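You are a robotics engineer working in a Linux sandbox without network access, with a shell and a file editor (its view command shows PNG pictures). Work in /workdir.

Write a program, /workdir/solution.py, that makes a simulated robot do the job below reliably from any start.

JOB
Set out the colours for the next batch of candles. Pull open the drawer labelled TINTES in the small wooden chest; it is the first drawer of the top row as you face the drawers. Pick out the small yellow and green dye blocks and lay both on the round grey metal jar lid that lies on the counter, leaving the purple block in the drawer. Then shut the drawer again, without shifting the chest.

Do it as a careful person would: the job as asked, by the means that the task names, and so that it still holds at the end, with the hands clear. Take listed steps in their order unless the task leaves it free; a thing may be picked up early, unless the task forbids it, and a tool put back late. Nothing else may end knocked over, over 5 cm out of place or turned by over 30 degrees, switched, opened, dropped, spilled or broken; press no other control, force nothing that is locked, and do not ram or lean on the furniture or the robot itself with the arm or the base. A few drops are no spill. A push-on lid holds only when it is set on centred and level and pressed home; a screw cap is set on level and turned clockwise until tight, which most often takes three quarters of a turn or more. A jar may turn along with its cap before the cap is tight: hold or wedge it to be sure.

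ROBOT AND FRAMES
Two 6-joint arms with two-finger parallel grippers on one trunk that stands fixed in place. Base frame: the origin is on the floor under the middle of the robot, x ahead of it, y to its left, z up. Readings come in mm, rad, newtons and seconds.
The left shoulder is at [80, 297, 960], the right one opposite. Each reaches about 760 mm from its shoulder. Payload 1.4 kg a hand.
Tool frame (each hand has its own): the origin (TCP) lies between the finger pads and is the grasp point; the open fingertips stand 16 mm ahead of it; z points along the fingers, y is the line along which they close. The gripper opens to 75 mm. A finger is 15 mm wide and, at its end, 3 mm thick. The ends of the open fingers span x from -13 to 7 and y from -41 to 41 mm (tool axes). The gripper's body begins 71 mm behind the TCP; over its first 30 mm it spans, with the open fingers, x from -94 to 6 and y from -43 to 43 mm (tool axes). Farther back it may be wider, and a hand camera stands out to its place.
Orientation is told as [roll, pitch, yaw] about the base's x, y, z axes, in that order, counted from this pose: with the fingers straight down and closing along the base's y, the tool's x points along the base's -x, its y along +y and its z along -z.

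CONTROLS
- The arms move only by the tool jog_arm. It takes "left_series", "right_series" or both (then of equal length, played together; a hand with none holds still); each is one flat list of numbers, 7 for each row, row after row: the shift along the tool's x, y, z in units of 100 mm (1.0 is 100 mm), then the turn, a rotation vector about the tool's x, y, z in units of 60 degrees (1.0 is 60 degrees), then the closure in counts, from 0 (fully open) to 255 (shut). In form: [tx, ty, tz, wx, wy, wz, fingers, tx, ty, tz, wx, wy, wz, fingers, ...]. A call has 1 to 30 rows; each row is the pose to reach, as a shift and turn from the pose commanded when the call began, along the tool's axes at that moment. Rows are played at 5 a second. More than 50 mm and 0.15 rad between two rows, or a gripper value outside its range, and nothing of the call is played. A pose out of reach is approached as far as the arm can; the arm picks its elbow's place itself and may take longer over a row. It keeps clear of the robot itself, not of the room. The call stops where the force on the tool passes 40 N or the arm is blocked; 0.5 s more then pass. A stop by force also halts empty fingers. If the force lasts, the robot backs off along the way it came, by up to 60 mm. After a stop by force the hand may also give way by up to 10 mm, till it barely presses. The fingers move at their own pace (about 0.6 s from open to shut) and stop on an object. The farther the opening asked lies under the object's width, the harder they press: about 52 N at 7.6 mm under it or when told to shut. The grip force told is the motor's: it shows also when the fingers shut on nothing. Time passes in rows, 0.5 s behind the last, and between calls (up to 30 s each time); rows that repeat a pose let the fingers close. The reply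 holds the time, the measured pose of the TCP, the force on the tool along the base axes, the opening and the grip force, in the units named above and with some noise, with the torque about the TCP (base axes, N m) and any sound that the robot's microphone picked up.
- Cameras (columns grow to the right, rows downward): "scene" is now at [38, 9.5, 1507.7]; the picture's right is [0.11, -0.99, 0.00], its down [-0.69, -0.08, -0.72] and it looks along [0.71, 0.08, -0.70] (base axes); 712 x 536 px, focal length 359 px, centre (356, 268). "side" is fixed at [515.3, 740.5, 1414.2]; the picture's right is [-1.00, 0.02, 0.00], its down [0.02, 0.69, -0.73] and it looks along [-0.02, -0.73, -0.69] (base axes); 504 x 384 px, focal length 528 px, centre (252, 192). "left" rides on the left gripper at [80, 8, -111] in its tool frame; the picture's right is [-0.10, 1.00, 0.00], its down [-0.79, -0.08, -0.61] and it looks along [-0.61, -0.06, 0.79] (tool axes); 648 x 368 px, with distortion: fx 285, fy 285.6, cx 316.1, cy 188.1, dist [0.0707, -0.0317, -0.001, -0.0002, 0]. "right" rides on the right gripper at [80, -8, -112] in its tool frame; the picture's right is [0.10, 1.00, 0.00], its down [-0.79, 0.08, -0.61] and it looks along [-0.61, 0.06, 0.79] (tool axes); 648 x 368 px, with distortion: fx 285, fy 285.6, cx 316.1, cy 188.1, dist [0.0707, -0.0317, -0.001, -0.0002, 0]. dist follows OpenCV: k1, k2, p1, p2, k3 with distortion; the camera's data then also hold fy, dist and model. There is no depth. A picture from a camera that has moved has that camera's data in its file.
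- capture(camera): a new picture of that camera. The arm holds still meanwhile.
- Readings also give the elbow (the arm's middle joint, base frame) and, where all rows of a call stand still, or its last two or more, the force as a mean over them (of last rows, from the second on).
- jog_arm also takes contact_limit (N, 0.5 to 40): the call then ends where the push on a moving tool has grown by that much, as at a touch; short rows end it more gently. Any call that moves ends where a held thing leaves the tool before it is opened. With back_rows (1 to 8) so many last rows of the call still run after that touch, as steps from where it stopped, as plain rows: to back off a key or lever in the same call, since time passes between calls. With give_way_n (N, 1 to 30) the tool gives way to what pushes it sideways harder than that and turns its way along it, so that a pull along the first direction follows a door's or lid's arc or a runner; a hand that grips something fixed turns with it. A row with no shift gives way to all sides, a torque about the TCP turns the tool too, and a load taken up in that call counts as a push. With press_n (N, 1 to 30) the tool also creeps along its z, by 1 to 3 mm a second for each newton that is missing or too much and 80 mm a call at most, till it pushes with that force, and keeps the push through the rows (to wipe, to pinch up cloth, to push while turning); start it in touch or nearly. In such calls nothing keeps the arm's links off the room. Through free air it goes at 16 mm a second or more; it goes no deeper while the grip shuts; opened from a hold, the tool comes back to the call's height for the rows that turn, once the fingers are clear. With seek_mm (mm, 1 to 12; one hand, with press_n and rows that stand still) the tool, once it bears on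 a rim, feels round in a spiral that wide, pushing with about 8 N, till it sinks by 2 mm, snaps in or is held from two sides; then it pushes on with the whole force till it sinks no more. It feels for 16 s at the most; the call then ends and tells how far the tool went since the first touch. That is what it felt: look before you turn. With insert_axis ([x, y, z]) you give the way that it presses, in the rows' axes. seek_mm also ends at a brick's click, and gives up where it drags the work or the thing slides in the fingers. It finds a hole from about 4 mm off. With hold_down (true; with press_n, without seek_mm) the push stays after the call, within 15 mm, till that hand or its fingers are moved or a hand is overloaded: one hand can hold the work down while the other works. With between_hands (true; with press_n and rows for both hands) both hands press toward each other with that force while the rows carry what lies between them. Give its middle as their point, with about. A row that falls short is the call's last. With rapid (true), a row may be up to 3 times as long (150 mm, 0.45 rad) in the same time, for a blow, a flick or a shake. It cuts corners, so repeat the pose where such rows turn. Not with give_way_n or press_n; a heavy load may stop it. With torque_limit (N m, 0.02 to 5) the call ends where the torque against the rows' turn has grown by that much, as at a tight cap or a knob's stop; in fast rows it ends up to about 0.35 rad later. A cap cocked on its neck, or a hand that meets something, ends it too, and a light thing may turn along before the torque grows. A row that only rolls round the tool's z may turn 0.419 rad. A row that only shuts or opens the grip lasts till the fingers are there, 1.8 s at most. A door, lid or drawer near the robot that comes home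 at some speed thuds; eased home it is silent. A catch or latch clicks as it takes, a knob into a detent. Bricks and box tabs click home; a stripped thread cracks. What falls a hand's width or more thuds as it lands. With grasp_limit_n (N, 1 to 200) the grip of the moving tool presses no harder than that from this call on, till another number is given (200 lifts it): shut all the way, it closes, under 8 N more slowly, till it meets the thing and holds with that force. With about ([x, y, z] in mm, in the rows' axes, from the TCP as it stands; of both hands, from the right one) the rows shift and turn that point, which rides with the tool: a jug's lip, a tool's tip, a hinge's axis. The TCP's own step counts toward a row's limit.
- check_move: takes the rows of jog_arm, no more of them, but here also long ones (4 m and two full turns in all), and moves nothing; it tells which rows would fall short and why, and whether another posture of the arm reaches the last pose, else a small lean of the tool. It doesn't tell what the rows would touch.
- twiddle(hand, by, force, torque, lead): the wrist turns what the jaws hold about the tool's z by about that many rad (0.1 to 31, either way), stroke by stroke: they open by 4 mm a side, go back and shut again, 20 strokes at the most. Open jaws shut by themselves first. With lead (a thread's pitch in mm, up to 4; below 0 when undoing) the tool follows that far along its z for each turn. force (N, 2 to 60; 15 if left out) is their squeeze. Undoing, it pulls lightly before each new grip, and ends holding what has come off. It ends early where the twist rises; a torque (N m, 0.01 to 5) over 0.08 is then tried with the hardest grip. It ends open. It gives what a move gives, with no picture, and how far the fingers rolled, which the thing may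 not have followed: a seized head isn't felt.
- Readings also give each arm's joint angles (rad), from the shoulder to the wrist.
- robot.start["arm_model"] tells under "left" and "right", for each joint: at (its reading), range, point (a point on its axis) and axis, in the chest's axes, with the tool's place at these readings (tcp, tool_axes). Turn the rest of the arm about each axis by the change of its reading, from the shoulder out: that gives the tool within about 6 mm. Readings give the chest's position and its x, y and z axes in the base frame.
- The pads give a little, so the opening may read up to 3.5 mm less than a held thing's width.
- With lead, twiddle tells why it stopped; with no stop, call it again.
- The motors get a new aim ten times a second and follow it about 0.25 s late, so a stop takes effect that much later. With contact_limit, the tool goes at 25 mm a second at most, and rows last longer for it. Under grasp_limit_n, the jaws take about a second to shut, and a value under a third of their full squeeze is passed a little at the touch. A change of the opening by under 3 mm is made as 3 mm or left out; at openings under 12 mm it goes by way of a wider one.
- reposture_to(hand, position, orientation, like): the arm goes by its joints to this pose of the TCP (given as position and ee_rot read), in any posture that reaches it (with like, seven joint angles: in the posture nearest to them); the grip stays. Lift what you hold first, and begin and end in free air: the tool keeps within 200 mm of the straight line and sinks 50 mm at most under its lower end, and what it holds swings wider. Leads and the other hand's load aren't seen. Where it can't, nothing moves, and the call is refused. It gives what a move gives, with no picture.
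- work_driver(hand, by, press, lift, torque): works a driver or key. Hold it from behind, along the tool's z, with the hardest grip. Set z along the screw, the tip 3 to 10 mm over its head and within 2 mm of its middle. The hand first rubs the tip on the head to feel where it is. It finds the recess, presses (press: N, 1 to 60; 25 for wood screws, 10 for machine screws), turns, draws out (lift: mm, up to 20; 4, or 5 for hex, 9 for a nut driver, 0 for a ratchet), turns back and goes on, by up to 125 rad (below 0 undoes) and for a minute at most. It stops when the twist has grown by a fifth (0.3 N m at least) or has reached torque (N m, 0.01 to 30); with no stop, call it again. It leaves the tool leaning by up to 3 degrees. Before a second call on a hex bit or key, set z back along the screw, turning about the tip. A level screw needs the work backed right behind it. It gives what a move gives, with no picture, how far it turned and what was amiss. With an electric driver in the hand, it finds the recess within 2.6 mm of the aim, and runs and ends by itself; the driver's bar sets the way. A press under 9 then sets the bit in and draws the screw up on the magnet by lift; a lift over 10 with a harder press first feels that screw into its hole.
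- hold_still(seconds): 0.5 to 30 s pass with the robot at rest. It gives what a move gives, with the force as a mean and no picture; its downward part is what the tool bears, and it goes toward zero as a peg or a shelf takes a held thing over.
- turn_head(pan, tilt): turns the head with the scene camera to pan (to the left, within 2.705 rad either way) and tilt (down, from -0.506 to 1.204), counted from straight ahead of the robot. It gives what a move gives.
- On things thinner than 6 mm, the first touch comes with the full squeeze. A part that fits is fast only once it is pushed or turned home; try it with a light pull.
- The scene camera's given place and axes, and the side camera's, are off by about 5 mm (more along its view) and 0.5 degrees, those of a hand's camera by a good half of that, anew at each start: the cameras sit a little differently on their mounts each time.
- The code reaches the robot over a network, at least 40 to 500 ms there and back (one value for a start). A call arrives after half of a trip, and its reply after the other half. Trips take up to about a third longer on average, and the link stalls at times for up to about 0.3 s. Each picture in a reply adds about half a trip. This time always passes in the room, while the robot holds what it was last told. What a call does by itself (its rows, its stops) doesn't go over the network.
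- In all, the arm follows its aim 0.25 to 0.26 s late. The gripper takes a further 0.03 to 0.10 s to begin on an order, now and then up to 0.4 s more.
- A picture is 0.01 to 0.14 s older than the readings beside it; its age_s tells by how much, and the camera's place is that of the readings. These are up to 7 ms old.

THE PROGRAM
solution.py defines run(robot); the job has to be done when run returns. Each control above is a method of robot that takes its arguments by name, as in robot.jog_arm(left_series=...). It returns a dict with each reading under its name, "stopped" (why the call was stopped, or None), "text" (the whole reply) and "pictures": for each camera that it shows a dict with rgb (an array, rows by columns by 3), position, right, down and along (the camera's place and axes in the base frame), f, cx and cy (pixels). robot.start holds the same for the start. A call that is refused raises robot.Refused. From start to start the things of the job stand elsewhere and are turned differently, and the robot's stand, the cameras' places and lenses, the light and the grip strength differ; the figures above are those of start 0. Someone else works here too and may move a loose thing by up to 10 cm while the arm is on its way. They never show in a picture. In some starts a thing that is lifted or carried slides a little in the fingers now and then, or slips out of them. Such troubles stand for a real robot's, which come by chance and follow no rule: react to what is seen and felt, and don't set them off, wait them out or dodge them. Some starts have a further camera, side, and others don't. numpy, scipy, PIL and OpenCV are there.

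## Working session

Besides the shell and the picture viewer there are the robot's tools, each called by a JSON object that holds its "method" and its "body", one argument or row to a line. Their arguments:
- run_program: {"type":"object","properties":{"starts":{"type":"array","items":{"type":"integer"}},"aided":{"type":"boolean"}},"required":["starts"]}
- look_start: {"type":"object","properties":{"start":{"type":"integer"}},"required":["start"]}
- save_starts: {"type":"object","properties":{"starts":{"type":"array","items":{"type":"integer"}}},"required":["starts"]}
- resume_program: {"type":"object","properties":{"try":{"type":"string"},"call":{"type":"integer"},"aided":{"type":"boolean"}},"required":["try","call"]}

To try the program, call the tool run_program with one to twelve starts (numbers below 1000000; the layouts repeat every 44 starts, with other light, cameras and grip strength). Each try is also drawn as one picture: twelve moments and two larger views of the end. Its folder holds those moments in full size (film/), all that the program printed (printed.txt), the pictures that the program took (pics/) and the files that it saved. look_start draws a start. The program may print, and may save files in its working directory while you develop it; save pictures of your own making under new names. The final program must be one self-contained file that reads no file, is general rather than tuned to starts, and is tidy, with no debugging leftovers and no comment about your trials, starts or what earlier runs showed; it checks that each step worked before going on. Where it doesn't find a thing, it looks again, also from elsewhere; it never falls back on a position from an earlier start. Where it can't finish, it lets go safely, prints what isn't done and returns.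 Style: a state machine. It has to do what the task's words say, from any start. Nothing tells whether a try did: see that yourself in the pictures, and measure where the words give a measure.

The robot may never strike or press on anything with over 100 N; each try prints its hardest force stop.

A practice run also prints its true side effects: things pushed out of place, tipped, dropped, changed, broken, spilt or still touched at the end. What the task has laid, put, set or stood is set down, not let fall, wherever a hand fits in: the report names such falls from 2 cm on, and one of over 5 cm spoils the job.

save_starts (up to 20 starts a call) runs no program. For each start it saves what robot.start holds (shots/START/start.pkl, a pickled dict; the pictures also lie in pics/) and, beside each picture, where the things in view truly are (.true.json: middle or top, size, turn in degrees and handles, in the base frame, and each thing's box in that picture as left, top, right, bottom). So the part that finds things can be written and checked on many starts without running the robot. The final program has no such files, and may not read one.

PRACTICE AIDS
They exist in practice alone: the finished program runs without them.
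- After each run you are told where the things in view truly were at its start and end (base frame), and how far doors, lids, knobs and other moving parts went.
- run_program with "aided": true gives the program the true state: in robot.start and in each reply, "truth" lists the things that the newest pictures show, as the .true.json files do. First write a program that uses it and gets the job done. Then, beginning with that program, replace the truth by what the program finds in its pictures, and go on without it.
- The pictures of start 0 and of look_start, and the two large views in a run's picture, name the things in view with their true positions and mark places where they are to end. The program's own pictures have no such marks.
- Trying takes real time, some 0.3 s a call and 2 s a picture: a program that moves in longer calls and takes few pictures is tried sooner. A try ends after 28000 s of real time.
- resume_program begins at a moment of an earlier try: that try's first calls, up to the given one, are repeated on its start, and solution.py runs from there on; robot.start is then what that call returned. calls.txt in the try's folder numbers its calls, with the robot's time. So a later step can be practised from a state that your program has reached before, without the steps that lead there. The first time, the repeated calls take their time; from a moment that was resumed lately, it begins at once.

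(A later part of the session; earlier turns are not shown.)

```bash
cd /workdir; cat src/g_arm.py src/h_plan.py src/z_debug.py; cat build.sh
```

```text
class Setback(Exception):
    """A step did not go as planned."""


class Link:
    """The robot, with the newest of each of its readings."""

    def __init__(self, robot):
        self.robot, self.readings = robot, dict(robot.start)

    def call(self, control, **arguments):
        try:
            reply = getattr(self.robot, control)(**arguments)
        except self.robot.Refused as refusal:
            raise Setback(f"{control} was refused: {refusal}") from None
        self.readings.update(reply)
        return reply

    def picture(self, camera):
        return View(self.call("capture", camera=camera)["pictures"][camera])


def hand_spheres():
    """Spheres that cover the shut hand: x, y, z, radius, and the side to which each goes as the hand opens."""
    depth, back, thick = FINGER_PROFILE[::-1].T
    spheres = []
    for k, z in enumerate(np.r_[np.arange(16, -55, -2.5), -60, -66]):
        edge, outer = np.interp(z, depth, back), np.interp(z, depth, thick)
        section = [(FINGER_FRONT, outer), (edge, outer)] + [(edge / 2, outer)] * (k % 3 == 0)
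        section += [(FINGER_FRONT, 0), (edge, 0)] * (k < 6 or k % 4 == 0)
        spheres += [(x, side * y, z, 0, side) for x, y in section for side in (-1, 1)]
    spheres += [(x, y, -85, 17, 0) for x in (-79, -56, -32, -9) for y in (-29, 0, 29)]
    spheres += [(-44, 0, z, radius, 0) for z, radius in ((-120, 36), (-166, 42), (-205, 45), (-240, 45))]
    spheres += [(20, 0, -125, 12, 0), (45, 0, -125, 12, 0), (80, 0, -111, 28, 0)]
    return np.array(spheres, float)


HAND = hand_spheres()
FULL_GAP = 75.0
# How far each joint comes to rest short of its command, going up and going down.
JOINT_LAG = np.radians([0.17, 0.72, 0.66, 0.5, 0.36, 0.27]) * [[1], [-1]]
PARK = {"left": Pose([300, 380, 1000], FINGERS_DOWN), "right": Pose([290, -440, 1000], FINGERS_DOWN)}
SWIFT, STEADY, GENTLE = 30.0, 10.0, 4.0  # mm a row


def hand_points(tools, gap):
    opened = np.asarray(gap)[..., None, None] / 2 * HAND[:, 4:] * tools.R[..., None, :, 1]
    return tools.outward(HAND[:, :3]) + opened


def hand_clearance(tools, gap, solids, held=None):
    """The clearance of the hand at these poses, and of a block that it holds (given in the tool's frame)."""
    least = clearance(hand_points(tools, gap), HAND[:, 3], solids)
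    return least if held is None else np.minimum(least, clearance(tools.outward(held.corners()), 0, solids))


class Arm:
    """One arm. Its readings are off, so a Kalman filter learns from each picture of the chest what has to be added
    to the six joint angles and to the base. Poses given to it and told by it are true ones."""

    def __init__(self, link, room, side):
        self.link, self.room, self.side, self.base = link, room, side, ARM_BASE[side]
        self.command = self.read()
        self.mount = Mount(self.command.inverse() @ View(link.readings["pictures"][side]).pose)
        self.errors = np.zeros(9)
        self.cover = np.diag(np.r_[np.radians([1.5, 2, 2, 2, 2, 2]), 8, 8, 3] ** 2)
        self.last_seen = self.joints()
        self.lag = JOINT_LAG.copy()
        self.fingers, self.held, self.view, self.sure = 0, None, None, False

    def read(self):
        angles = self.link.readings[self.side + "_ee_rot"]
        return Pose(self.link.readings[self.side + "_position"],
                    Rotation.from_euler("xyz", angles).as_matrix() @ FINGERS_DOWN)

    def gap(self):
        return float(self.link.readings[self.side + "_finger_gap"])

    def joints(self):
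        return joints_for(self.base, self.read())

    def pose_at(self, joints, errors=None):
        errors = self.errors if errors is None else errors
        return tool_at(self.base, joints + errors[..., :6]).shifted(errors[..., 6:])

    def pose(self):
        return self.pose_at(self.joints())

    def joints_to(self, tools):
        return joints_for(self.base + self.errors[6:], tools) - self.errors[:6]

    def reaches(self, tools, margin=0.0):
        """Whether the joints can take the tool there, with the camera clear of the robot's own table."""
        joints = self.joints_to(tools)
        camera = (tool_at(self.base, joints) @ self.mount.nominal).p
        return (joint_margin(joints) >= margin) & ((camera[..., 0] > 192) | (camera[..., 2] > 875))

    def play(self, tools, **options):
        """Sends tool poses, as the robot reads them, as the rows of one call."""
        local = self.command.inverse() @ tools
        rows = np.c_[local.p / 100, turn_between(np.eye(3), local.R) / np.radians(60), [self.fingers] * len(local.p)]
        reply = self.link.call("jog_arm", **{self.side + "_series": rows.ravel().tolist()}, **options)
        self.command = tools[-1]
        short = [f"{key}: {reply[key]}" for key in reply if "out of reach" in key]
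        if reply["stopped"] or short:
            self.command = self.read()
            raise Setback(f"the {self.side} arm stopped: {reply['stopped'] or short[0]}")

    def lead(self):
        return joints_for(self.base, self.command) - self.joints()

    def glide(self, corners, pace):
        """Follows a line through these joint angles, eased in and out, each joint led by what friction holds back."""
        start = self.joints()
        corners = np.vstack([start, corners])
        line = along(corners, np.arange(len(corners)), np.linspace(0, len(corners) - 1, 6 * len(corners)))
        tools = tool_at(self.base, line)
        steps = np.linalg.norm(tools[:-1].way_to(tools[1:]).reshape(-1, 2, 3), axis=-1) * [1, 300]
        length = np.r_[0, np.cumsum(steps.max(1) + 1e-6)]
        share = np.linspace(0, 1, int(1.5 * length[-1] / pace) + 4)[1:]
        rows = along(line, length, length[-1] * share ** 2 * (3 - 2 * share))
        lead, leads = self.lead(), []
        for k, step in enumerate(np.diff(rows, axis=0, prepend=[start])):
            ahead = (np.sign(step) * (rows[k:] - rows[k] + step)).max(0)
            lead = np.where(ahead > np.radians(0.05), np.where(step > 0, *self.lag), lead)
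            leads.append(lead)
        for part in np.array_split(rows + leads, -(-len(rows) // 24)):
            self.play(tool_at(self.base, part))

    def settle(self, goal, tolerance):
        """Corrects the joints that fell short or ran over; tells how far the tool stays from its goal."""
        for corrections in range(4, -1, -1):
            now = self.joints()
            miss = np.linalg.norm(tool_at(self.base, now).p - tool_at(self.base, goal).p)
            if miss < tolerance and np.abs(goal - now).max() < np.radians(0.8) or not corrections:
                return miss
            up, down = self.lag
            lead, most = self.lead(), np.radians(0.6)
            aim = goal + np.where(goal > now, lead.clip(up, up + most), lead.clip(down - most, down))
            aim = np.where(np.abs(goal - now) > np.radians(0.04), aim, now + lead)
            self.play(tool_at(self.base, np.linspace(now + lead, aim, 3)[1:]))

    def follow(self, tools, pace, tolerance=None):
        """Glides through true poses; with a tolerance it comes to rest on the last and tells by how much it missed."""
        joints = self.joints_to(tools).reshape(-1, 6)
        if joint_margin(joints).min() < -0.02 and joints[:, 2].min() < 0.1:
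            raise Setback(f"the {self.side} arm cannot reach so far")
        self.glide(joints, pace)
        return self.settle(joints[-1], tolerance) if tolerance else 0.0

    def grip(self, gap, force=200):
        self.fingers = int(round(255 * np.clip(1 - gap / FULL_GAP, 0, 1)))
        self.play(self.command.shifted(np.zeros((6 if gap == 0 else 3, 3))), grasp_limit_n=force)

    def look(self):
        """Takes a picture with the hand's camera and learns from the chest in it; the view gets its true pose."""
        view = self.link.picture(self.side)
        joints = joints_for(self.base, view.pose @ self.mount.nominal.inverse())
        if self.held is None:
            self.mount.learn(view, self.gap())
        mask_own_hand(view, self.mount.pose, self.gap())
        self.view = view
        moved, self.last_seen = np.abs(joints - self.last_seen), joints
        drift = 0.012 * moved + np.minimum(moved, np.radians(0.4)) * [0.7, 0.15, 0.15, 0.2, 0.4, 0.4]
        self.cover += np.diag(np.r_[drift + 1e-4, np.full(3, 0.1 + 0.7 * moved.max())] ** 2)
        self.sure = self.learn(view, joints)
        view.pose = self.pose_at(joints) @ self.mount.pose
        return view

    def learn(self, view, joints):
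        """The filter's update; tells whether the chest showed where it should."""
        room = self.room

        def camera(errors):
            return room.chest.inverse() @ self.pose_at(joints, errors) @ self.mount.pose

        steps = np.diag([1e-4] * 6 + [0.01] * 3)
        slopes, cover = np.zeros((7, 10)), np.zeros((10, 10))
        slopes[:6, :9] = camera(self.errors).way_to(camera(self.errors + steps)).T / steps.diagonal()
        slopes[6, 9], cover[:9, :9], cover[9, 9] = 1, self.cover, room.opening_spread ** 2
        for doubt in (1.5, 4.0):
            spread = doubt ** 2 * (slopes @ cover @ slopes.T + np.diag([0.4] * 3 + [0.002] * 3 + [0.1]) ** 2)
            match = Match(view, camera(self.errors), room.opening, spread)
            if match.share > 0.7:
                break
        if match.share < 0.6 or match.count < 25:
            if match.count > 100 * match.share and match.share < 0.45:
                raise Setback("the chest is not where it was seen")
            return False
        told, change = match.told / 3, np.zeros(10)
        cover = np.linalg.inv(np.linalg.inv(cover) + slopes.T @ told @ slopes)
        for _ in range(3):
            left = np.r_[camera(self.errors + change[:9]).way_to(match.pose), match.opening - room.opening - change[9]]
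            change = cover @ slopes.T @ (told @ (left + slopes @ change) + match.pull / 3)
        self.errors, self.cover = self.errors + change[:9], cover[:9, :9]
        room.slide_drawer(room.opening + change[9], np.hypot(np.sqrt(cover[9, 9]), 0.3))
        return True


CLEAR = 24.0  # mm round the hand on its way from one place to another
WAY_STEP = 5.0
KNOB_GAP, LET_GO = 40.0, 9.0
HAND_OVER = 3.0  # the cost of laying a block on the counter for the other arm
Plan = namedtuple("Plan", "cost arm way gap")


def strain(arm, tools):
    """The cost of postures near the arm's full length or a joint's end; infinite beyond them."""
    joints = arm.joints_to(tools)
    cost = 8 * np.maximum(0.55 - joints[..., 2], 0) + 10 * np.maximum(0.15 - joint_margin(joints), 0)
    return np.where(arm.reaches(tools, 0.02), cost, np.inf)


def way_out(arm, tool, gap, solids, held=None):
    """The clearest line of poses from a tight place out into free air, or None."""
    steps = np.arange(0, 181, WAY_STEP)
    slant, upright, lean, side = combinations(np.radians([0, 15, 30, 45, 60, 90]), [0, 15, 35], [0, 0.003], [0, 1])
    back = unit(np.array([arm.base - tool.p, np.cross(UP, tool.R[:, 1])]) * [1, 1, 0])[side.astype(int)]
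    later = np.maximum(steps - upright[:, None], 0)[..., None]
    onward = np.cos(slant)[:, None] * UP + np.sin(slant)[:, None] * back
    ways = tool.nudged(np.concatenate([steps[:, None] * UP + later * (onward - UP)[:, None],
                                       later * (lean[:, None] * np.cross(UP, back))[:, None]], -1))
    room = hand_clearance(ways, gap, solids, held)
    beyond = np.cumsum((room >= CLEAR) & (steps >= 50), 1)
    used = beyond - ((room >= CLEAR) & (steps >= 50)) == 0
    cost = np.where(used, np.exp(-room / 3) + 0.02, 0).sum(1) + 0.3 * slant + 50 * lean + 5 * (beyond[:, -1] == 0)
    joints = arm.joints_to(ways)
    cost += np.where(used, np.where(arm.reaches(ways), 2 * np.maximum(0.5 - joints[..., 2], 0), np.inf), 0).max(1)
    cost[np.where(used, room, 60).min(1) < min(room[0, 0], 3) - 1.5] = np.inf
    best = cost.argmin()
    return ways[best][used[best]] if np.isfinite(cost[best]) else None


def first_with_way(options, solids):
    """Of (cost, arm, tool, gap), the cheapest to which a way leads."""
    for cost, arm, tool, gap in sorted(options, key=lambda option: option[0])[:12]:
        way = way_out(arm, tool, gap, solids) if np.isfinite(cost) else None
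        if way is not None:
            return Plan(cost, arm, way, gap)
    return None


def route(arm, goal, solids):
    """Joint angles that lead to the goal: straight if that is clear, else by way of raised poses."""
    def raised(tool, height):
        tools = tool.shifted(height * UP + np.arange(0, 201, 10)[:, None] * unit((arm.base - tool.p) * [1, 1, 0]))
        joints = arm.joints_to(tools)
        return joints[np.minimum(joint_margin(joints), 0).argmax()].clip(JOINT_LOW, JOINT_HIGH)

    start, options = arm.pose(), []
    for first, last in combinations([0, 40, 90, 160], [0, 40, 90, 160]).T:
        corners = np.array([arm.joints(), raised(start, first), raised(goal, last), arm.joints_to(goal)])
        tools = arm.pose_at(along(corners, range(4), np.r_[0:1:6j, 1:2:30j, 2:3:6j]))
        room = hand_clearance(tools, arm.gap(), solids, arm.held)
        gone = np.r_[0, np.cumsum(np.linalg.norm(np.diff(tools.p, axis=0), axis=1))]
        wanted = np.minimum(np.minimum(room[0] + 0.15 * gone, room[-1] + 0.15 * (gone[-1] - gone)), CLEAR + 10)
        options.append((gone[-1] + 40 * (wanted - room).max() + 100 * np.maximum(-room.min(), 0), corners[1:]))
    return min(options, key=lambda option: option[0])[1]


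def plan_view(arms, room, targets):
    """An arm and a pose from which its camera sees as many of the points as it can, and some of the chest."""
    bearing, height, reach = combinations(np.radians(range(0, 360, 30)), np.radians([42, 55, 68, 82]), [190, 230, 290])
    eyes = targets.mean(0) + reach[:, None] * np.c_[np.cos(height) * np.cos(bearing),
                                                    np.cos(height) * np.sin(bearing), np.sin(height)]
    marks = room.chest.outward([(x, y, z) for x, z in ((-4, 60), (-4, 137), (0, 162), (100, 162))
                                for y in (-60, 50, 165)] + [(-4 - room.opening, DRAWER_Y + y, 150) for y in (-48, 48)])
    points = np.vstack([targets[::1 + len(targets) // 60], marks])
    open_to_eye = np.array([~room.hidden(eye, points - 0.01 * (points - eye)) for eye in eyes])
    yaw, pitch, roll = combinations(range(-120, 121, 20), range(-45, 31, 15), range(-45, 46, 15))
    options = []
    for arm in arms:
        cameras = Pose(eyes, (hand_axes(yaw, pitch, roll) @ arm.mount.pose.R)[:, None])
        tools = cameras @ arm.mount.pose.inverse()
        cost = strain(arm, tools) + 0.004 * reach + 0.01 * np.abs(roll)[:, None] - 0.8 * np.sin(height)
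        i, j = np.nonzero(np.isfinite(cost))
        if not len(i):
            continue
        uv = arm.view.project((points - eyes[j, None]) @ cameras.R[i, j], Pose(np.zeros(3), np.eye(3)))
        seen = arm.view.sees(uv) & (np.abs(uv / arm.view.centre - 1) < 0.9).all(-1) & open_to_eye[j]
        cost = cost[i, j] + 10 * (1 - seen[:, :-len(marks)].mean(1)) - 0.35 * seen[:, -len(marks):].sum(1).clip(0, 7)
        cost += 0.3 * np.abs(arm.joints_to(tools[i, j]) - arm.joints()).max(-1)
        best = np.argsort(cost)[:1500]
        tools, cost = tools[i[best], j[best]], cost[best]
        cost += np.maximum(CLEAR + 6 - hand_clearance(tools, arm.gap(), room.solids()), 0)
        options.append((cost.min(), arm, tools[cost.argmin()]))
    if not options:
        raise Setback("no hand's camera can be brought to look there")
    return min(options, key=lambda option: option[0])[1:]


def plan_knob(arms, room, opening):
    """How to take the knob so that the same hold can slide the drawer to this opening."""
    yaw, pitch, shallow = combinations([-8, 0, 8], range(-70, -24, 5), [0, 1])
    axes = room.chest.R @ hand_axes(yaw, pitch)
    on_pad = [-1, 0, 9] + shallow[:, None] * [-2.5, 0, 2]
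    tools = Pose(room.chest.outward(KNOB - [room.opening, 0, 0]) - (axes @ on_pad[..., None])[..., 0], axes)
    stroke = np.linspace(0, room.opening - opening, 4)[:, None, None] * room.chest.R[:, 0]
    cost = 6 * np.exp(-hand_clearance(tools, KNOB_GAP, room.solids(knob=False)[1:]) / 2)
    cost += 0.2 * np.abs(yaw) + ((pitch + 45) / 15) ** 2 + shallow
    options = [(total, arm, tools[k], KNOB_GAP) for arm in arms
               for k, total in enumerate(cost + strain(arm, tools.shifted(stroke)).max(0))]
    return first_with_way(options, room.solids())


def lowest_tip(axes, gap):
    return hand_points(Pose(np.zeros(3), axes), gap)[..., :40, 2].min(-1)


def laid_poses(room, spots, axes, held):
    """Tool poses that bring the held block down on these spots, and the costs of the hand's surroundings there."""
    gap = np.abs(held.pose.R[1]) @ held.size + LET_GO
    low = np.minimum(lowest_tip(axes, gap), (axes[:, 2] @ held.corners().T).min(-1))
    tools = Pose(spots - np.c_[(axes @ held.pose.p)[:, :2], low - 1.0], axes)
    cost = 6 * np.exp(-hand_clearance(tools, gap, room.solids_over(spots.reshape(-1, 3).mean(0))) / 5)
    cost += 12 * np.exp(-hand_clearance(tools, gap, room.blocks.values(), held) / 3)
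    camera = tools.outward(HAND[-1:, :3])[..., 0, :]
    unknown = np.clip(1 - room.bare_margin(camera) / 30, 0, 1)
    return tools, cost + 3 * unknown * np.clip((COUNTER_Z + 100 - camera[..., 2]) / 30, 0, 1), gap


def tilt_cost(normals, axes):
    """For a block's flat side (tool frame, rows) and tool axes (columns): the cost of how it leans when laid."""
    tilt = np.degrees(np.arccos(np.abs(normals @ axes[:, 2].T).clip(0, 1)))
    return np.minimum((tilt / 20) ** 2, 5 + tilt / 20)


def placings(arm, room, spot, held):
    """The tool axes with which the arm can lay the held block on the spot, and their costs."""
    yaw, pitch, roll = combinations(range(-120, 121, 10), range(-60, 21, 5), [-10, 0, 10])
    axes = hand_axes(yaw, pitch, roll)
    cost = strain(arm, Pose(spot - axes @ [2, 0, TIP_Z], axes)) + (pitch / 45) ** 2 + (roll / 15) ** 2
    axes, cost = axes[np.isfinite(cost)], cost[np.isfinite(cost)]
    return axes, cost + laid_poses(room, spot, axes, held)[1]


def lid_placings(arm, room):
    """The same for a spot on the lid, before a block is in the hand."""
    empty = copy(room)
    empty.blocks = {}
    return placings(arm, empty, room.lid, Solid(Pose([1, 0, 11], np.eye(3)), FLAT))


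def plan_laying(arm, room, spots):
    """How to lay the held block on one of the spots, which lie close together."""
    held, empty = arm.held, copy(room)
    empty.blocks = {}
    axes, cost = placings(arm, empty, spots.mean(0), held)
    tilt = tilt_cost(held.pose.R[None, :, held.size.argmin()], axes)[0]
    best = np.argsort(cost + tilt)[:40]
    if not len(best):
        return None
    tools, cost, gap = laid_poses(room, spots[:, None], axes[best], held)
    cost += strain(arm, tools) + tilt[best] + 1 - tools.R[..., 2, 2] ** 2
    options = [(cost[k], arm, tools[k], gap) for k in np.ndindex(cost.shape)]
    return first_with_way(options, room.solids_over(spots.mean(0)) + list(room.blocks.values()))


def lid_spots(room):
    return room.lid + 15 * circle(12)


def hand_over_spots(arms, room):
    """Places on the bare counter, best first, that both arms reach and from which the chest is in sight."""
    spots = room.counter[::3, ::3].reshape(-1, 3)
    cost = 0.1 * np.maximum(60 - room.bare_margin(spots), 0) + np.where(room.bare_margin(spots) < 30, np.inf, 0)
    cost += 0.004 * np.linalg.norm(spots - room.drawer().p, axis=1)
    cost += 0.05 * np.maximum(120 - np.min([solid.distance(spots + 100 * UP) for solid in room.solids()[4:]
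                                            if solid.top() > COUNTER_Z], 0), 0)
    for arm in arms:
        out = spots - arm.base
        axes = hand_axes(np.degrees(np.arctan2(out[:, 1], out[:, 0])), np.array([[-15], [-25], [-35]]))
        cost += (strain(arm, Pose(spots - axes @ [2, 0, TIP_Z], axes)) + [[0], [0.5], [1.5]]).min(0)
    return spots[np.argsort(cost)[:min(np.isfinite(cost).sum(), 5)]]


def held_as(block, tool):
    """The block in the tool's frame once the pads have centred it and set it upright between them."""
    pose = tool.inverse() @ block.pose
    side = pose.R[:, np.abs(pose.R[1]).argmax()]
    return Solid(Pose(pose.p * [1, 0, 1], turn(np.cross(side, [0, np.sign(side[1]), 0])) @ pose.R), block.size)


def plan_pick(arms, room, colour):
    """The arm and the grasp that take this block with the most room and best bring it on to the lid."""
    block, options = room.blocks[colour], []
    foot = block.foot()
    others = [other for other in room.blocks.values() if other is not block]
    solids = room.solids_over(foot) + others
    pad = np.array([(x, 0, z) for x in np.arange(-14, 7, 1.5) for z in np.arange(4, 16.1, 1.5)
                    if x >= np.interp(z, *FINGER_PROFILE[::-1, :2].T)])

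    def grasps(axes, spare, shift):
        gap = np.abs(axes[..., 1] @ block.pose.R) @ (block.size - 1) + 1 + 2 * spare
        low, on_pad = lowest_tip(axes, gap), pad @ axes.swapaxes(-1, -2)
        depth = block.size[2] - 0.5 + low[..., None] - on_pad[..., 2]
        weight = depth.clip(1e-6, 1)[..., None]
        middle = (on_pad * weight).sum(-2) / weight.sum(-2)
        tools = Pose(foot + shift + np.concatenate([-middle[..., :2], 0.5 - low[..., None]], -1), axes)
        cost = 6 * np.exp(-hand_clearance(tools, gap, solids) / 2.5) + 0.02 * (shift ** 2).sum(-1)
        cost += 12 * np.exp(-(spare - np.abs((shift * axes[..., 1]).sum(-1))) / 2)
        hold = depth.max(-1) - BLOCK_WIDTH / 2 * np.abs(axes[..., 2, 1])
        return tools, gap, cost + 0.25 * np.maximum(6 - hold, 0) ** 2

    quarter, askew, pitch, roll = combinations(range(0, 360, 90), range(-25, 26, 5), range(-55, 21, 5), range(-12, 13, 4))
    every = block.pose.R @ hand_axes(quarter + askew, pitch, roll)
    onward = {arm: lid_placings(arm, room) for arm in arms}
    by_other = HAND_OVER + min(cost.min(initial=np.inf) for _, cost in onward.values())
    for arm in arms:
        keep = np.isfinite(strain(arm, Pose(foot - every @ [2, 0, TIP_Z], every)))
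        axes, own = every[keep], (askew[keep] / 20) ** 2
        normals = block.pose.R[:, block.size.argmin()] @ axes
        places, costs = onward[arm]
        own += (tilt_cost(normals, places) + costs).min(1, initial=by_other)
        tools, _, cost = grasps(axes, 4.0, np.zeros(3))
        best = np.argsort(cost + own + strain(arm, tools))[:50]
        if not len(best):
            continue
        spare, x, y = combinations([2.5, 3.5, 5, 7], [-3, -1.5, 0, 1.5, 3], [-3, -1.5, 0, 1.5, 3])
        tools, gap, cost = grasps(axes[best, None], spare, np.c_[x, y, 0 * x])
        cost += own[best, None] + strain(arm, tools)
        options += [(cost[k, i], arm, tools[k, i], gap[k, i]) for k, i in enumerate(cost.argmin(1))]
    return first_with_way(options, solids + [block])


# ---- development only ----
import pickle, traceback, time as _time
np.set_printoptions(precision=1, suppress=True, linewidth=220)
_LOG, _EV, _SUM = [], [], []
def _say(*a): _EV.append(' '.join(str(x) for x in a))
def _ang(T):
    y, r, p = Rotation.from_matrix(T.R @ FINGERS_DOWN).as_euler('ZXY', degrees=True); return '(%.0f %.0f %.0f)' % (y, p, r)
def _wrap(cls, name, after=None, before=None):
    f = getattr(cls, name)
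    def g(self, *a, **k):
        b = before(self, *a, **k) if before else None
        r = f(self, *a, **k)
        if after: after(self, r, b, *a, **k)
        return r
    setattr(cls, name, g)
_N = [0]; _M = []
def _call(self, r, b, control, **k):
    _N[0] += 1
    if control == 'jog_arm':
        side = 'left' if 'left_series' in k else 'right'
        _say('      call', _N[0], 't', r['t'], side[0], len(k[side + '_series']) // 7, 'rows F', np.array(r[side + '_force']), 'gap', r[side + '_finger_gap'], r['stopped'] or '', [(x, r[x]) for x in r if 'sound' in x or 'hear' in x] or '')
_wrap(Link, 'call', _call)
_wrap(Match, '__init__', lambda self, r, b, *a, **k: _M.append(self))
def _keep(view, name, room, extra=None):
    _LOG.append(dict(n=_N[0], name=name, rgb=view.rgb.astype(np.uint8), free=view.free > 0.5, pose=(view.pose.p, view.pose.R), f=view.f, centre=view.centre, dist=view.dist,
                     chest=room.chest and (room.chest.p, room.chest.R), opening=room.opening, lid=room.lid,
                     blocks={c: (b.pose.p, b.pose.R, b.size) for c, b in room.blocks.items()}, extra=extra))
def _look(self, v, b):
    m = _M[-1]; d = b.way_to(self.pose())
    _say('   look', _N[0], self.side[0], self.room.chest.inward(self.pose().p), _ang(self.pose()), 'n', m.count, '%.2f' % m.share, 'corr', d[:3], '%.1f deg' % np.degrees(np.linalg.norm(d[3:])), 'op %.1f' % self.room.opening, '' if self.sure else 'UNSURE')
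    _keep(v, self.side, self.room, dict(uv=m.line.uv, found=m.found, sign=m.line.sign, joints=self.joints(), errors=self.errors.copy(), told=m.told, cam=(m.pose.p, m.pose.R), mount=(self.mount.pose.p, self.mount.pose.R), gap=self.gap(), count=m.count, share=m.share))
_wrap(Arm, 'look', _look, lambda self: self.pose())
_wrap(Arm, 'follow', lambda self, r, b, tools, pace, tolerance=None: _say('    follow', 'miss', self.pose().p - tools.p.reshape(-1, 3)[-1], 'calls', _N[0] - b), lambda self, *a: _N[0])
_wrap(Arm, 'grip', lambda self, r, b, *a: _say('    grip', a, '->', self.gap()))
def _chest(self, r, b, v):
    m = max(_M[b:], key=lambda m: m.count); _say('   scene', r, m.count, '%.2f' % m.share, self.chest and self.chest.outward(KNOB), 'op %.1f' % m.opening); _keep(v, 'scene', self, dict(uv=m.line.uv, found=m.found, sign=m.line.sign))
_wrap(Room, 'see_chest', _chest, lambda self, v: len(_M))
def _fn(name, fmt):
    f = globals()[name]
    def g(*a, **k):
        r = f(*a, **k); _say(fmt(r, *a)); return r
    globals()[name] = g
_fn('search_lid', lambda r, *a: '     search_lid %s %.2f' % r)
_fn('fit_lid', lambda r, *a: '     fit_lid %s %.2f' % r)
_fn('fit_block', lambda r, v, c, *a: '     fit_block %s %s yaw %.0f h %d fill %.2f' % (c, r[0].p, np.degrees(np.arctan2(r[0].R[1, 0], r[0].R[0, 0])), r[1][2], r[2]) if r[0] else '     fit_block none')
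for _n in ('plan_knob', 'plan_pick', 'plan_laying'):
    _fn(_n, lambda p, *a, _n=_n: '  %s %s' % (_n, p and '%s c%.1f %s %s g%.0f n%d' % (p.arm.side, p.cost, p.way[0].p, _ang(p.way[0]), p.gap, len(p.way.p))))
_wrap(Room, 'spot_block', lambda self, r, b, v, c, *a: _say('     spot', c, r[0], '%.2f' % r[1]))
def _state(name):
    def before(self):
        _say('==', name, self.colour, 'call', _N[0], 't', self.link.readings['t']); _SUM.append(''.join(w[0] for w in name.split('_')).upper())
    _wrap(Job, name, None, before)
for _s in State:
    if _s is not State.END: _state(_s.name.lower())
_print = print
def print(*a): _say('!!', *a); _print(*a)
_run = run
def run(robot):
    t = _time.process_time()
    try: _run(robot)
    except Exception: print(traceback.format_exc()[-900:])
    finally:
        open('events.txt', 'w').write('\n'.join(_EV) + '\n'); pickle.dump(_LOG, open('views.pkl', 'wb'))
        _print(' '.join(_SUM), '| calls', _N[0], 'pics', len(_LOG), 'cpu %.0f' % (_time.process_time() - t))
cd /workdir; if [ "$1" = final ]; then cat src/[a-y]_*.py > solution.py; else cat src/[a-z]_*.py > solution.py; fi; python -c "import ast;ast.parse(open('solution.py').read())"
```

```bash
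cd /workdir; grep -v "^      call" runs/009_start28/events.txt | sed -n '75,400p' | cut -c1-130
```

```text
   look 134 l [-43.6 110.  122.6] (-79 -33 0) n 73 0.92 corr [-0.9 -0.9 -0.5] 0.1 deg op 94.2 
     fit_block none
    follow miss [ 0.4  0.2 -0.2] calls 2
   look 137 l [-42.5 111.3 107.3] (-79 -30 0) n 43 0.93 corr [ 0.8  1.  -0.2] 0.2 deg op 93.9 
     fit_block none
    follow miss [ 0.6 -0.   0.3] calls 2
   look 140 l [-42.4 110.2 107.8] (-79 -30 0) n 44 0.96 corr [ 0.4  0.3 -0.1] 0.1 deg op 94.0 
     fit_block none
    grip (0, 15) -> 13.2
    follow miss [ 1.   2.  -2.3] calls 1
== lay_block green call 142 t 213.5
  plan_laying left c0.6 [511.3 145.8 751.9] (-110 -25 0) g23 n11
   look 144 l [-39.2 313.1  81.1] (-110 -25 0) n 52 0.96 corr [ 0.4 -3.7  2.1] 0.6 deg op 94.0 
     search_lid [495.9 144.9 732. ] 0.70
     fit_lid [494.6 144.1 729.8] 0.85
    follow miss [-0.   0.3  0.8] calls 5
   look 150 l [-40.6 316.4  45.5] (-110 -25 -0) n 33 0.97 corr [ 0.1  0.2 -0.1] 0.1 deg op 94.0 
     search_lid [494.6 144.1 732. ] 0.68
     fit_lid [494.4 143.2 730.7] 0.65
    follow miss [-0.5  1.1 -1.3] calls 5
   look 156 l [-41.6 316.5  44.1] (-110 -25 -0) n 33 1.00 corr [-0.3  0.2 -0.2] 0.1 deg op 94.0 
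     search_lid [494.4 145.2 732. ] 0.67
     fit_lid [493.9 144.  730.6] 0.55
    follow miss [-1.3 -0.7  2.2] calls 5
   look 162 l [-42.1 315.1  48.1] (-110 -25 -0) n 34 1.00 corr [ 0.5 -0.1  0.3] 0.1 deg op 94.0 
     search_lid [499.9 152.  732. ] 0.66
     fit_lid [500.4 152.7 732.5] 0.33
     search_lid [499.9 152.  732. ] 0.66
     fit_lid [500.4 152.7 732.5] 0.33
   scene True 505 0.99 [531.  -63.9 828. ] op 93.2
     search_lid [488. 142. 732.] 0.41
     fit_lid [489.  142.7 732.1] 0.73
    follow miss [-0.7  0.1 -1. ] calls 1
== lay_block green call 165 t 245.1
  plan_laying left c0.6 [481.2 154.8 752. ] (70 -25 0) g23 n11
   look 169 l [-70.5 326.5  80.2] (70 -25 0) n 0 0.00 corr [0. 0. 0.] 0.0 deg op 94.0 UNSURE
     search_lid [497.  142.7 732. ] 0.74
     fit_lid [496.5 142.2 732.3] 0.82
    follow miss [-1.2  0.2  1. ] calls 1
   look 171 l [-63.1 325.4  83.1] (70 -25 0) n 0 0.00 corr [0. 0. 0.] 0.0 deg op 94.0 UNSURE
     search_lid [496.5 144.2 732. ] 0.72
     fit_lid [496.6 144.  732.1] 0.85
    follow miss [-0.2  0.1  0.6] calls 5
   look 177 l [-62.  327.   47.6] (70 -25 0) n 0 0.00 corr [0. 0. 0.] 0.0 deg op 94.0 UNSURE
     search_lid [496.6 142.  732. ] 0.68
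     fit_lid [496.  141.9 732.5] 0.68
    follow miss [-2.4  0.9 -3. ] calls 5
   look 183 l [-64.7 325.7  44.3] (70 -25 0) n 0 0.00 corr [0. 0. 0.] 0.0 deg op 94.0 UNSURE
     search_lid [496.  141.9 732. ] 0.66
     fit_lid [496.6 142.2 731.8] 0.73
    follow miss [-2.4  0.7 -1.5] calls 5
   look 189 l [-64.1 325.8  45.2] (70 -25 0) n 0 0.00 corr [0. 0. 0.] 0.0 deg op 94.0 UNSURE
     search_lid [496.6 142.2 732. ] 0.66
     fit_lid [496.6 141.9 733. ] 0.67
    follow miss [ 1.3 -0.7  3.5] calls 5
   look 195 l [-60.5 324.2  51.4] (70 -25 -0) n 0 0.00 corr [0. 0. 0.] 0.0 deg op 94.0 UNSURE
     search_lid [496.6 143.9 732. ] 0.68
     fit_lid [497.3 143.3 732.6] 0.75
    follow miss [ 0.6 -0.3 -0.6] calls 5
   look 201 l [-60.5 326.   31.9] (70 -25 -0) n 0 0.00 corr [0. 0. 0.] 0.0 deg op 94.0 UNSURE
     search_lid [497.3 143.3 732. ] 0.68
     fit_lid [497.1 142.9 732.6] 0.77
    grip (np.float64(23.014189695239814),) -> 23.2
    follow miss [-0.4 -0.1 -0.4] calls 1
== find_block green call 203 t 303.1
   look 204 l [-60.8 326.   81.3] (70 -25 -0) n 0 0.00 corr [0. 0. 0.] 0.0 deg op 94.0 UNSURE
     search_lid [497.1 142.9 732. ] 0.72
     fit_lid [496.5 141.8 733.3] 0.77
     spot green [490.5 153.8 733.3] 1.00
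     fit_block green [491.5 155.3 737.3] yaw 69 h 8 fill 0.79
== find_block yellow call 204 t 303.1
   look 207 r [-81.4  76.2 248.7] (60 -15 -0) n 140 0.94 corr [ 4.3 -6.9 -0. ] 0.8 deg op 92.9 
     spot yellow [495.3 -38.6 810. ] 0.80
     fit_block yellow [495.8 -39.1 814. ] yaw 87 h 8 fill 0.73
     spot green [ 458.9 -105.9  810. ] 0.00
     spot purple [519.  -86.8 810. ] 0.81
     fit_block purple [519.5 -87.3 814. ] yaw 39 h 8 fill 0.22
== pick_block yellow call 207 t 315.3
  plan_pick right c2.9 [498.5 -45.1 828.5] (92 -35 4) g30 n15
    grip (np.float64(29.537544213197656),) -> 29.9
   look 210 r [-51.5 108.1 169.5] (92 -35 4) n 54 0.95 corr [-1.   0.8 -0.9] 0.4 deg op 92.8 
     fit_block yellow [496.4 -40.1 814. ] yaw 87 h 8 fill 0.69
    follow miss [-0.7 -0.   0.6] calls 1
   look 212 r [-50.3 106.7 176.4] (92 -35 4) n 47 0.78 corr [-0.1 -0.1 -0.3] 0.1 deg op 92.9 
     fit_block yellow [496.3 -40.1 814. ] yaw 3 h 8 fill 0.71
    follow miss [-0.4 -0.4  0.4] calls 2
   look 215 r [-55.9 120.7 146.2] (93 -34 4) n 41 0.84 corr [-5.7  6.6 -1.3] 1.1 deg op 92.7 
     fit_block yellow [499.5 -34.6 814. ] yaw 0 h 8 fill 0.30
    follow miss [-7.3 -2.7 -7.7] calls 5
   look 221 r [-50.  103.2 140.7] (91 -35 5) n 63 0.91 corr [ 6.8 -8.7  1.2] 1.2 deg op 93.2 
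     fit_block none
    follow miss [-6.  -2.2 -9. ] calls 5
   look 227 r [-56.2 112.7 137.8] (92 -35 5) n 43 0.78 corr [-0.1  0.4 -0.3] 0.1 deg op 93.4 
     fit_block none
    follow miss [ 0.5 -0.  -0.8] calls 2
   look 230 r [-50.1 115.1 147. ] (92 -35 4) n 42 0.76 corr [-0.3  0.6  0.7] 0.2 deg op 93.4 
     fit_block none
    follow miss [-2.8 -1.   0.5] calls 5
   look 236 r [-52.9 119.4 122.8] (92 -35 4) n 47 0.85 corr [ 0.4 -0.6 -0.7] 0.1 deg op 93.1 
     fit_block none
    follow miss [ 0.1 -1.  -0.7] calls 5
   look 242 r [-51.3 122.1 122.4] (92 -35 4) n 48 0.91 corr [-1.1  2.2  0.2] 0.3 deg op 92.8 
     fit_block none
    follow miss [ 3.6  1.1 -0.1] calls 5
   look 248 r [-46.3 122.3 122.8] (92 -35 3) n 48 0.87 corr [ 0.   0.2 -0.2] 0.0 deg op 92.8 
     fit_block none
    follow miss [-1.9  0.  -3.4] calls 5
   look 254 r [-51.4 120.1 119.2] (92 -35 4) n 52 0.91 corr [ 0.4 -0.9 -0.4] 0.1 deg op 92.6 
     fit_block none
    follow miss [-0.7 -0.6 -1. ] calls 5
   look 260 r [-50.8 125.2 108. ] (92 -35 4) n 41 0.87 corr [-0.1  0.9  0.5] 0.2 deg op 92.6 
     fit_block none
    grip (0, 15) -> 13.5
    follow miss [-0.8  1.1 -0.8] calls 1
== lay_block yellow call 262 t 391.0
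  plan_laying right c1.3 [485.8 123.3 752.9] (60 -35 0) g23 n13
   look 264 r [-88.1 272.7  85.1] (60 -35 -0) n 0 0.00 corr [0. 0. 0.] 0.0 deg op 92.6 UNSURE
     search_lid [496.5 149.8 732. ] 0.74
     fit_lid [493.7 146.9 733.9] 0.97
    follow miss [1.2 0.2 1.9] calls 1
   look 266 r [-87.3 278.2  87.4] (60 -35 -0) n 0 0.00 corr [0. 0. 0.] 0.0 deg op 92.6 UNSURE
     search_lid [495.7 150.9 732. ] 0.75
     fit_lid [493.2 147.6 734.2] 0.98
    follow miss [-2.6 -0.8 -2. ] calls 5
   look 272 r [-75.7 293.9  44.8] (60 -35 0) n 0 0.00 corr [0. 0. 0.] 0.0 deg op 92.6 UNSURE
     search_lid [495.2 149.6 732. ] 0.64
     fit_lid [492.6 147.3 734.4] 0.82
    follow miss [-0.9 -0.1 -1.1] calls 5
   look 278 r [-74.6 294.2  45.9] (60 -35 0) n 0 0.00 corr [0. 0. 0.] 0.0 deg op 92.6 UNSURE
     search_lid [498.6 151.3 732. ] 0.62
     fit_lid [493.8 147.1 735.5] 0.72
    follow miss [-1.7 -2.5 -2.3] calls 5
   look 284 r [-74.2 291.6  45.8] (60 -34 0) n 0 0.00 corr [0. 0. 0.] 0.0 deg op 92.6 UNSURE
     search_lid [497.8 149.1 732. ] 0.64
     fit_lid [494.9 146.  735.3] 0.78
    follow miss [-0.   0.6  0.5] calls 5
   look 290 r [-71.4 293.6  48.4] (60 -35 -0) n 0 0.00 corr [0. 0. 0.] 0.0 deg op 92.6 UNSURE
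     search_lid [496.9 150.  732. ] 0.65
     fit_lid [494.1 146.9 735.4] 0.77
    follow miss [ 0.2 -1.4 -0.8] calls 5
   look 296 r [-66.7 297.8  34.2] (60 -35 0) n 0 0.00 corr [0. 0. 0.] 0.0 deg op 92.6 UNSURE
     search_lid [486.1 134.9 732. ] 0.57
     fit_lid [484.4 133.4 732.9] 0.42
     search_lid [486.1 134.9 732. ] 0.57
     fit_lid [484.4 133.4 732.9] 0.42
   scene True 316 0.62 [531.  -63.9 828. ] op 92.5
     search_lid [488. 144. 732.] 0.43
     fit_lid [489.3 142.7 732. ] 0.78
    follow miss [-3.6 -3.9 -6.7] calls 1
== lay_block yellow call 299 t 440.9
  plan_laying right c1.7 [479.2 125.3 752.6] (60 -30 0) g23 n11
   look 301 r [-87.8 278.1  75.7] (60 -30 -0) n 0 0.00 corr [0. 0. 0.] 0.0 deg op 92.6 UNSURE
     search_lid [495.3 150.7 732. ] 0.68
     fit_lid [493.1 147.3 734.5] 0.78
    follow miss [-0.4  1.   1. ] calls 1
   look 303 r [-85.1 283.8  79.4] (60 -30 -0) n 0 0.00 corr [0. 0. 0.] 0.0 deg op 92.6 UNSURE
     search_lid [493.1 149.3 732. ] 0.75
     fit_lid [492.7 147.7 733.7] 0.93
    follow miss [-1.8 -1.  -6.4] calls 5
   look 309 r [-74.7 294.8  40.9] (60 -29 0) n 0 0.00 corr [0. 0. 0.] 0.0 deg op 92.6 UNSURE
     search_lid [486.7 139.7 732. ] 0.62
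     fit_lid [487.9 142.  729. ] 0.40
     search_lid [486.7 139.7 732. ] 0.62
     fit_lid [487.9 142.  729. ] 0.40
   scene True 326 0.64 [531.  -63.9 828. ] op 92.5
     search_lid [490. 144. 732.] 0.45
     fit_lid [489.6 142.7 732. ] 0.78
    follow miss [-2.5 -2.1 -6.6] calls 1
== lay_block yellow call 312 t 458.9
  plan_laying right c1.7 [479.6 125.3 752.6] (60 -30 0) g23 n11
   look 314 r [-88.1 276.3  71.5] (60 -29 -0) n 0 0.00 corr [0. 0. 0.] 0.0 deg op 92.6 UNSURE
     search_lid [497.6 148.7 732. ] 0.72
     fit_lid [495.6 145.6 735.3] 0.82
    follow miss [-1.  -0.1  0.3] calls 1
   look 316 r [-83.2 281.   79.5] (60 -30 0) n 0 0.00 corr [0. 0. 0.] 0.0 deg op 92.6 UNSURE
     search_lid [497.6 147.6 732. ] 0.76
     fit_lid [495.3 145.4 734.3] 0.93
    follow miss [-2.5 -1.1 -7. ] calls 5
   look 322 r [-72.8 292.4  40.9] (60 -29 -0) n 0 0.00 corr [0. 0. 0.] 0.0 deg op 92.6 UNSURE
     search_lid [489.3 139.4 732. ] 0.61
     fit_lid [489.1 140.6 730.1] 0.43
     search_lid [489.3 139.4 732. ] 0.61
     fit_lid [489.1 140.6 730.1] 0.43
   scene True 323 0.63 [531.  -63.9 828. ] op 92.5
     search_lid [488. 144. 732.] 0.45
     fit_lid [489.6 142.6 732. ] 0.78
    follow miss [-2.5 -2.2 -7.1] calls 1
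== lay_block yellow call 325 t 477.6
  plan_laying right c1.7 [479.6 125.2 752.6] (60 -30 0) g23 n11
   look 327 r [-87.8 278.3  77.9] (60 -30 0) n 0 0.00 corr [0. 0. 0.] 0.0 deg op 92.6 UNSURE
     search_lid [495.6 148.6 732. ] 0.71
     fit_lid [494.  147.1 734.8] 0.78
    follow miss [-0.3 -0.7  1.1] calls 1
   look 329 r [-84.1 281.9  79.8] (60 -30 -0) n 0 0.00 corr [0. 0. 0.] 0.0 deg op 92.6 UNSURE
     search_lid [496.  149.1 732. ] 0.75
     fit_lid [493.4 147.8 734.4] 0.93
    follow miss [ 2.4 -0.8  1.1] calls 5
   look 335 r [-69.9 295.1  49.1] (60 -30 -0) n 0 0.00 corr [0. 0. 0.] 0.0 deg op 92.6 UNSURE
     search_lid [497.4 147.8 732. ] 0.66
     fit_lid [494.9 146.  734.6] 0.82
    follow miss [ 0.2 -1.2 -3.4] calls 5
   look 341 r [-70.5 292.9  44.8] (60 -30 -0) n 0 0.00 corr [0. 0. 0.] 0.0 deg op 92.6 UNSURE
     search_lid [496.9 148.  732. ] 0.61
     fit_lid [495.6 145.5 735.5] 0.80
    follow miss [0.3 3.7 1.2] calls 5
   look 347 r [-69.7 297.3  50.3] (60 -31 -0) n 0 0.00 corr [0. 0. 0.] 0.0 deg op 92.6 UNSURE
     search_lid [495.6 149.5 732. ] 0.64
     fit_lid [493.  147.7 734.7] 0.82
    follow miss [-1.6 -0.5 -1.5] calls 5
   look 353 r [-74.3 295.3  46.8] (60 -30 0) n 0 0.00 corr [0. 0. 0.] 0.0 deg op 92.6 UNSURE
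     search_lid [489.  141.7 732. ] 0.59
     fit_lid [488.2 141.5 730.7] 0.48
    follow miss [ 2.6 -0.   2.9] calls 5
   look 359 r [-69.6 294.9  34.2] (60 -30 -0) n 0 0.00 corr [0. 0. 0.] 0.0 deg op 92.6 UNSURE
     search_lid [500.2 149.5 732. ] 0.62
     fit_lid [496.7 146.7 734.4] 0.68
    follow miss [ 0.  -0.6 -0.8] calls 5
   look 365 r [-63.7 299.5  34.1] (60 -30 -0) n 0 0.00 corr [0. 0. 0.] 0.0 deg op 92.6 UNSURE
     search_lid [490.7 136.7 732. ] 0.59
     fit_lid [491.7 138.  731.1] 0.37
     search_lid [490.7 136.7 732. ] 0.59
     fit_lid [491.7 138.  731.1] 0.37
   scene True 329 0.65 [531.  -63.9 828. ] op 92.6
     search_lid [490. 142. 732.] 0.35
     fit_lid [491.5 143.2 732.1] 0.67
   scene True 312 0.62 [531.  -63.9 828. ] op 92.5
     search_lid [490. 146. 732.] 0.43
     fit_lid [491.  144.3 732. ] 0.78
    follow miss [-0.4 -0.5 -5.2] calls 1
== lay_block yellow call 370 t 535.2
  plan_laying right c1.5 [487.8 123.7 751.7] (60 -35 0) g23 n11
   look 372 r [-88.8 268.8  63.1] (60 -34 0) n 1 0.07 corr [0. 0. 0.] 0.0 deg op 92.6 UNSURE
     search_lid [497.  148.3 732. ] 0.67
     fit_lid [495.4 145.1 734.9] 0.78
    follow miss [-1.1 -0.5 -0.7] calls 1
   look 374 r [-84.2 269.9  69.2] (60 -35 -0) n 0 0.00 corr [0. 0. 0.] 0.0 deg op 92.6 UNSURE
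     search_lid [497.4 147.1 732. ] 0.69
     fit_lid [495.1 144.7 734.1] 0.80
    follow miss [1.9 2.4 5. ] calls 5
   look 380 r [-64.  290.   49.4] (60 -35 -0) n 0 0.00 corr [0. 0. 0.] 0.0 deg op 92.6 UNSURE
     search_lid [489.1 136.7 732. ] 0.60
     fit_lid [489.5 138.  730.9] 0.33
     search_lid [489.1 136.7 732. ] 0.60
     fit_lid [489.5 138.  730.9] 0.33
   scene False 277 0.54 [531.  -63.9 828. ] op 92.5
   scene False 258 0.51 [531.  -63.9 828. ] op 92.5
   scene False 268 0.59 [531.  -63.9 828. ] op 92.5
!! LAY_BLOCK: the scene camera does not find the chest
== recover yellow call 386 t 556.4
    follow miss [-0.9 -3.8 -5.2] calls 1
== find_things yellow call 387 t 561.6
   scene True 496 0.97 [531.  -63.9 828. ] op 91.2
     search_lid [496. 146. 732.] 0.61
     fit_lid [496.1 144.8 732. ] 0.97
== lay_block yellow call 391 t 572.5
  plan_laying right c1.3 [492.3 123.2 751.6] (60 -40 -0) g23 n11
   look 394 r [-89.4 262.7  55.6] (60 -40 0) n 0 0.00 corr [0. 0. 0.] 0.0 deg op 91.2 UNSURE
     search_lid [496.1 148.8 732. ] 0.68
     fit_lid [492.4 146.9 733.6] 0.80
    follow miss [0.1 1.  1.4] calls 5
   look 400 r [-70.9 288.   42. ] (60 -40 -0) n 0 0.00 corr [0. 0. 0.] 0.0 deg op 91.2 UNSURE
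     search_lid [496.4 150.9 732. ] 0.61
     fit_lid [493.3 146.8 734.9] 0.78
    follow miss [ 0.1 -0.2 -0.2] calls 1
   look 402 r [-69.9 286.7  41.8] (60 -40 0) n 0 0.00 corr [0. 0. 0.] 0.0 deg op 91.2 UNSURE
     search_lid [497.3 148.8 732. ] 0.58
     fit_lid [495.2 145.  735.1] 0.83
    follow miss [ 0.5 -0.9 -0.4] calls 5
   look 408 r [-67.6 284.3  41.8] (60 -40 0) n 4 0.20 corr [0. 0. 0.] 0.0 deg op 91.2 UNSURE
     search_lid [497.2 149.  732. ] 0.57
     fit_lid [494.7 145.  734.8] 0.82
    follow miss [1.1 0.9 1.6] calls 5
   look 414 r [-67.5 286.1  43.5] (60 -40 -0) n 0 0.00 corr [0. 0. 0.] 0.0 deg op 91.2 UNSURE
     search_lid [496.7 151.  732. ] 0.60
     fit_lid [492.9 147.3 734.1] 0.80
    follow miss [-1.2  0.1 -1. ] calls 5
   look 420 r [-62.4 296.7  32.7] (60 -40 0) n 0 0.00 corr [0. 0. 0.] 0.0 deg op 91.2 UNSURE
     search_lid [486.9 133.3 732. ] 0.51
     fit_lid [487.4 135.8 730.8] 0.38
     search_lid [486.9 133.3 732. ] 0.51
     fit_lid [487.4 135.8 730.8] 0.38
   scene False 274 0.54 [531.  -63.9 828. ] op 91.2
   scene False 260 0.51 [531.  -63.9 828. ] op 91.5
   scene False 264 0.58 [531.  -63.9 828. ] op 91.3
!! LAY_BLOCK: the scene camera does not find the chest
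== recover yellow call 426 t 623.5
    follow miss [-2.  -2.6 -6.1] calls 1
== find_things yellow call 427 t 628.3
   scene True 483 0.95 [531.  -63.9 828. ] op 91.4
     search_lid [496. 146. 732.] 0.60
     fit_lid [496.1 145.  732. ] 0.97
== lay_block yellow call 431 t 639.9
  plan_laying right c1.3 [492.3 123.4 751.6] (60 -40 -0) g23 n11
   look 434 r [-90.8 262.4  55.3] (60 -40 0) n 0 0.00 corr [0. 0. 0.] 0.0 deg op 91.4 UNSURE
     search_lid [496.1 149.  732. ] 0.70
     fit_lid [492.9 146.7 733.4] 0.72
    follow miss [2.4 0.3 0.4] calls 5
   look 440 r [-68.1 287.1  40.9] (60 -40 -0) n 0 0.00 corr [0. 0. 0.] 0.0 deg op 91.4 UNSURE
     search_lid [496.9 150.7 732. ] 0.53
     fit_lid [494.5 145.8 735.2] 0.75
    follow miss [-1.1  0.4  0.6] calls 5
   look 446 r [-69.9 286.4  42.9] (60 -40 0) n 0 0.00 corr [0. 0. 0.] 0.0 deg op 91.4 UNSURE
     search_lid [496.5 149.8 732. ] 0.59
     fit_lid [494.1 146.2 735.1] 0.78
    follow miss [ 0.  -0.2 -1. ] calls 5
   look 452 r [-69.2 286.2  41.1] (60 -40 -0) n 0 0.00 corr [0. 0. 0.] 0.0 deg op 91.4 UNSURE
     search_lid [494.1 150.2 732. ] 0.56
     fit_lid [493.3 146.9 734.9] 0.77
    follow miss [-1.6 -1.1 -1.8] calls 5
   look 458 r [-71.6 286.   40.2] (60 -40 1) n 0 0.00 corr [0. 0. 0.] 0.0 deg op 91.4 UNSURE
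     search_lid [495.3 148.9 732. ] 0.60
     fit_lid [493.4 146.8 734.2] 0.80
    follow miss [ 1.5 -1.2  0.9] calls 5
   look 464 r [-59.2 294.9  34.7] (60 -40 0) n 0 0.00 corr [0. 0. 0.] 0.0 deg op 91.4 UNSURE
     search_lid [495.4 146.8 732. ] 0.58
     fit_lid [494.9 145.5 734.3] 0.75
    grip (np.float64(23.001025646395753),) -> 23.2
    follow miss [-1.8 -1.7 -4.1] calls 1
== find_block green call 466 t 694.0
   look 467 r [-84.1 271.8  78.2] (60 -40 0) n 0 0.00 corr [0. 0. 0.] 0.0 deg op 91.4 UNSURE
     search_lid [498.9 149.5 732. ] 0.62
     fit_lid [495.7 145.2 735.2] 0.95
     spot green [488.2 154.2 735.2] 0.89
     fit_block green [490.7 158.7 739.2] yaw 69 h 8 fill 0.79
== find_block yellow call 467 t 694.0
   look 468 r [-84.1 271.8  78.2] (60 -40 0) n 2 0.15 corr [0. 0. 0.] 0.0 deg op 91.4 UNSURE
```

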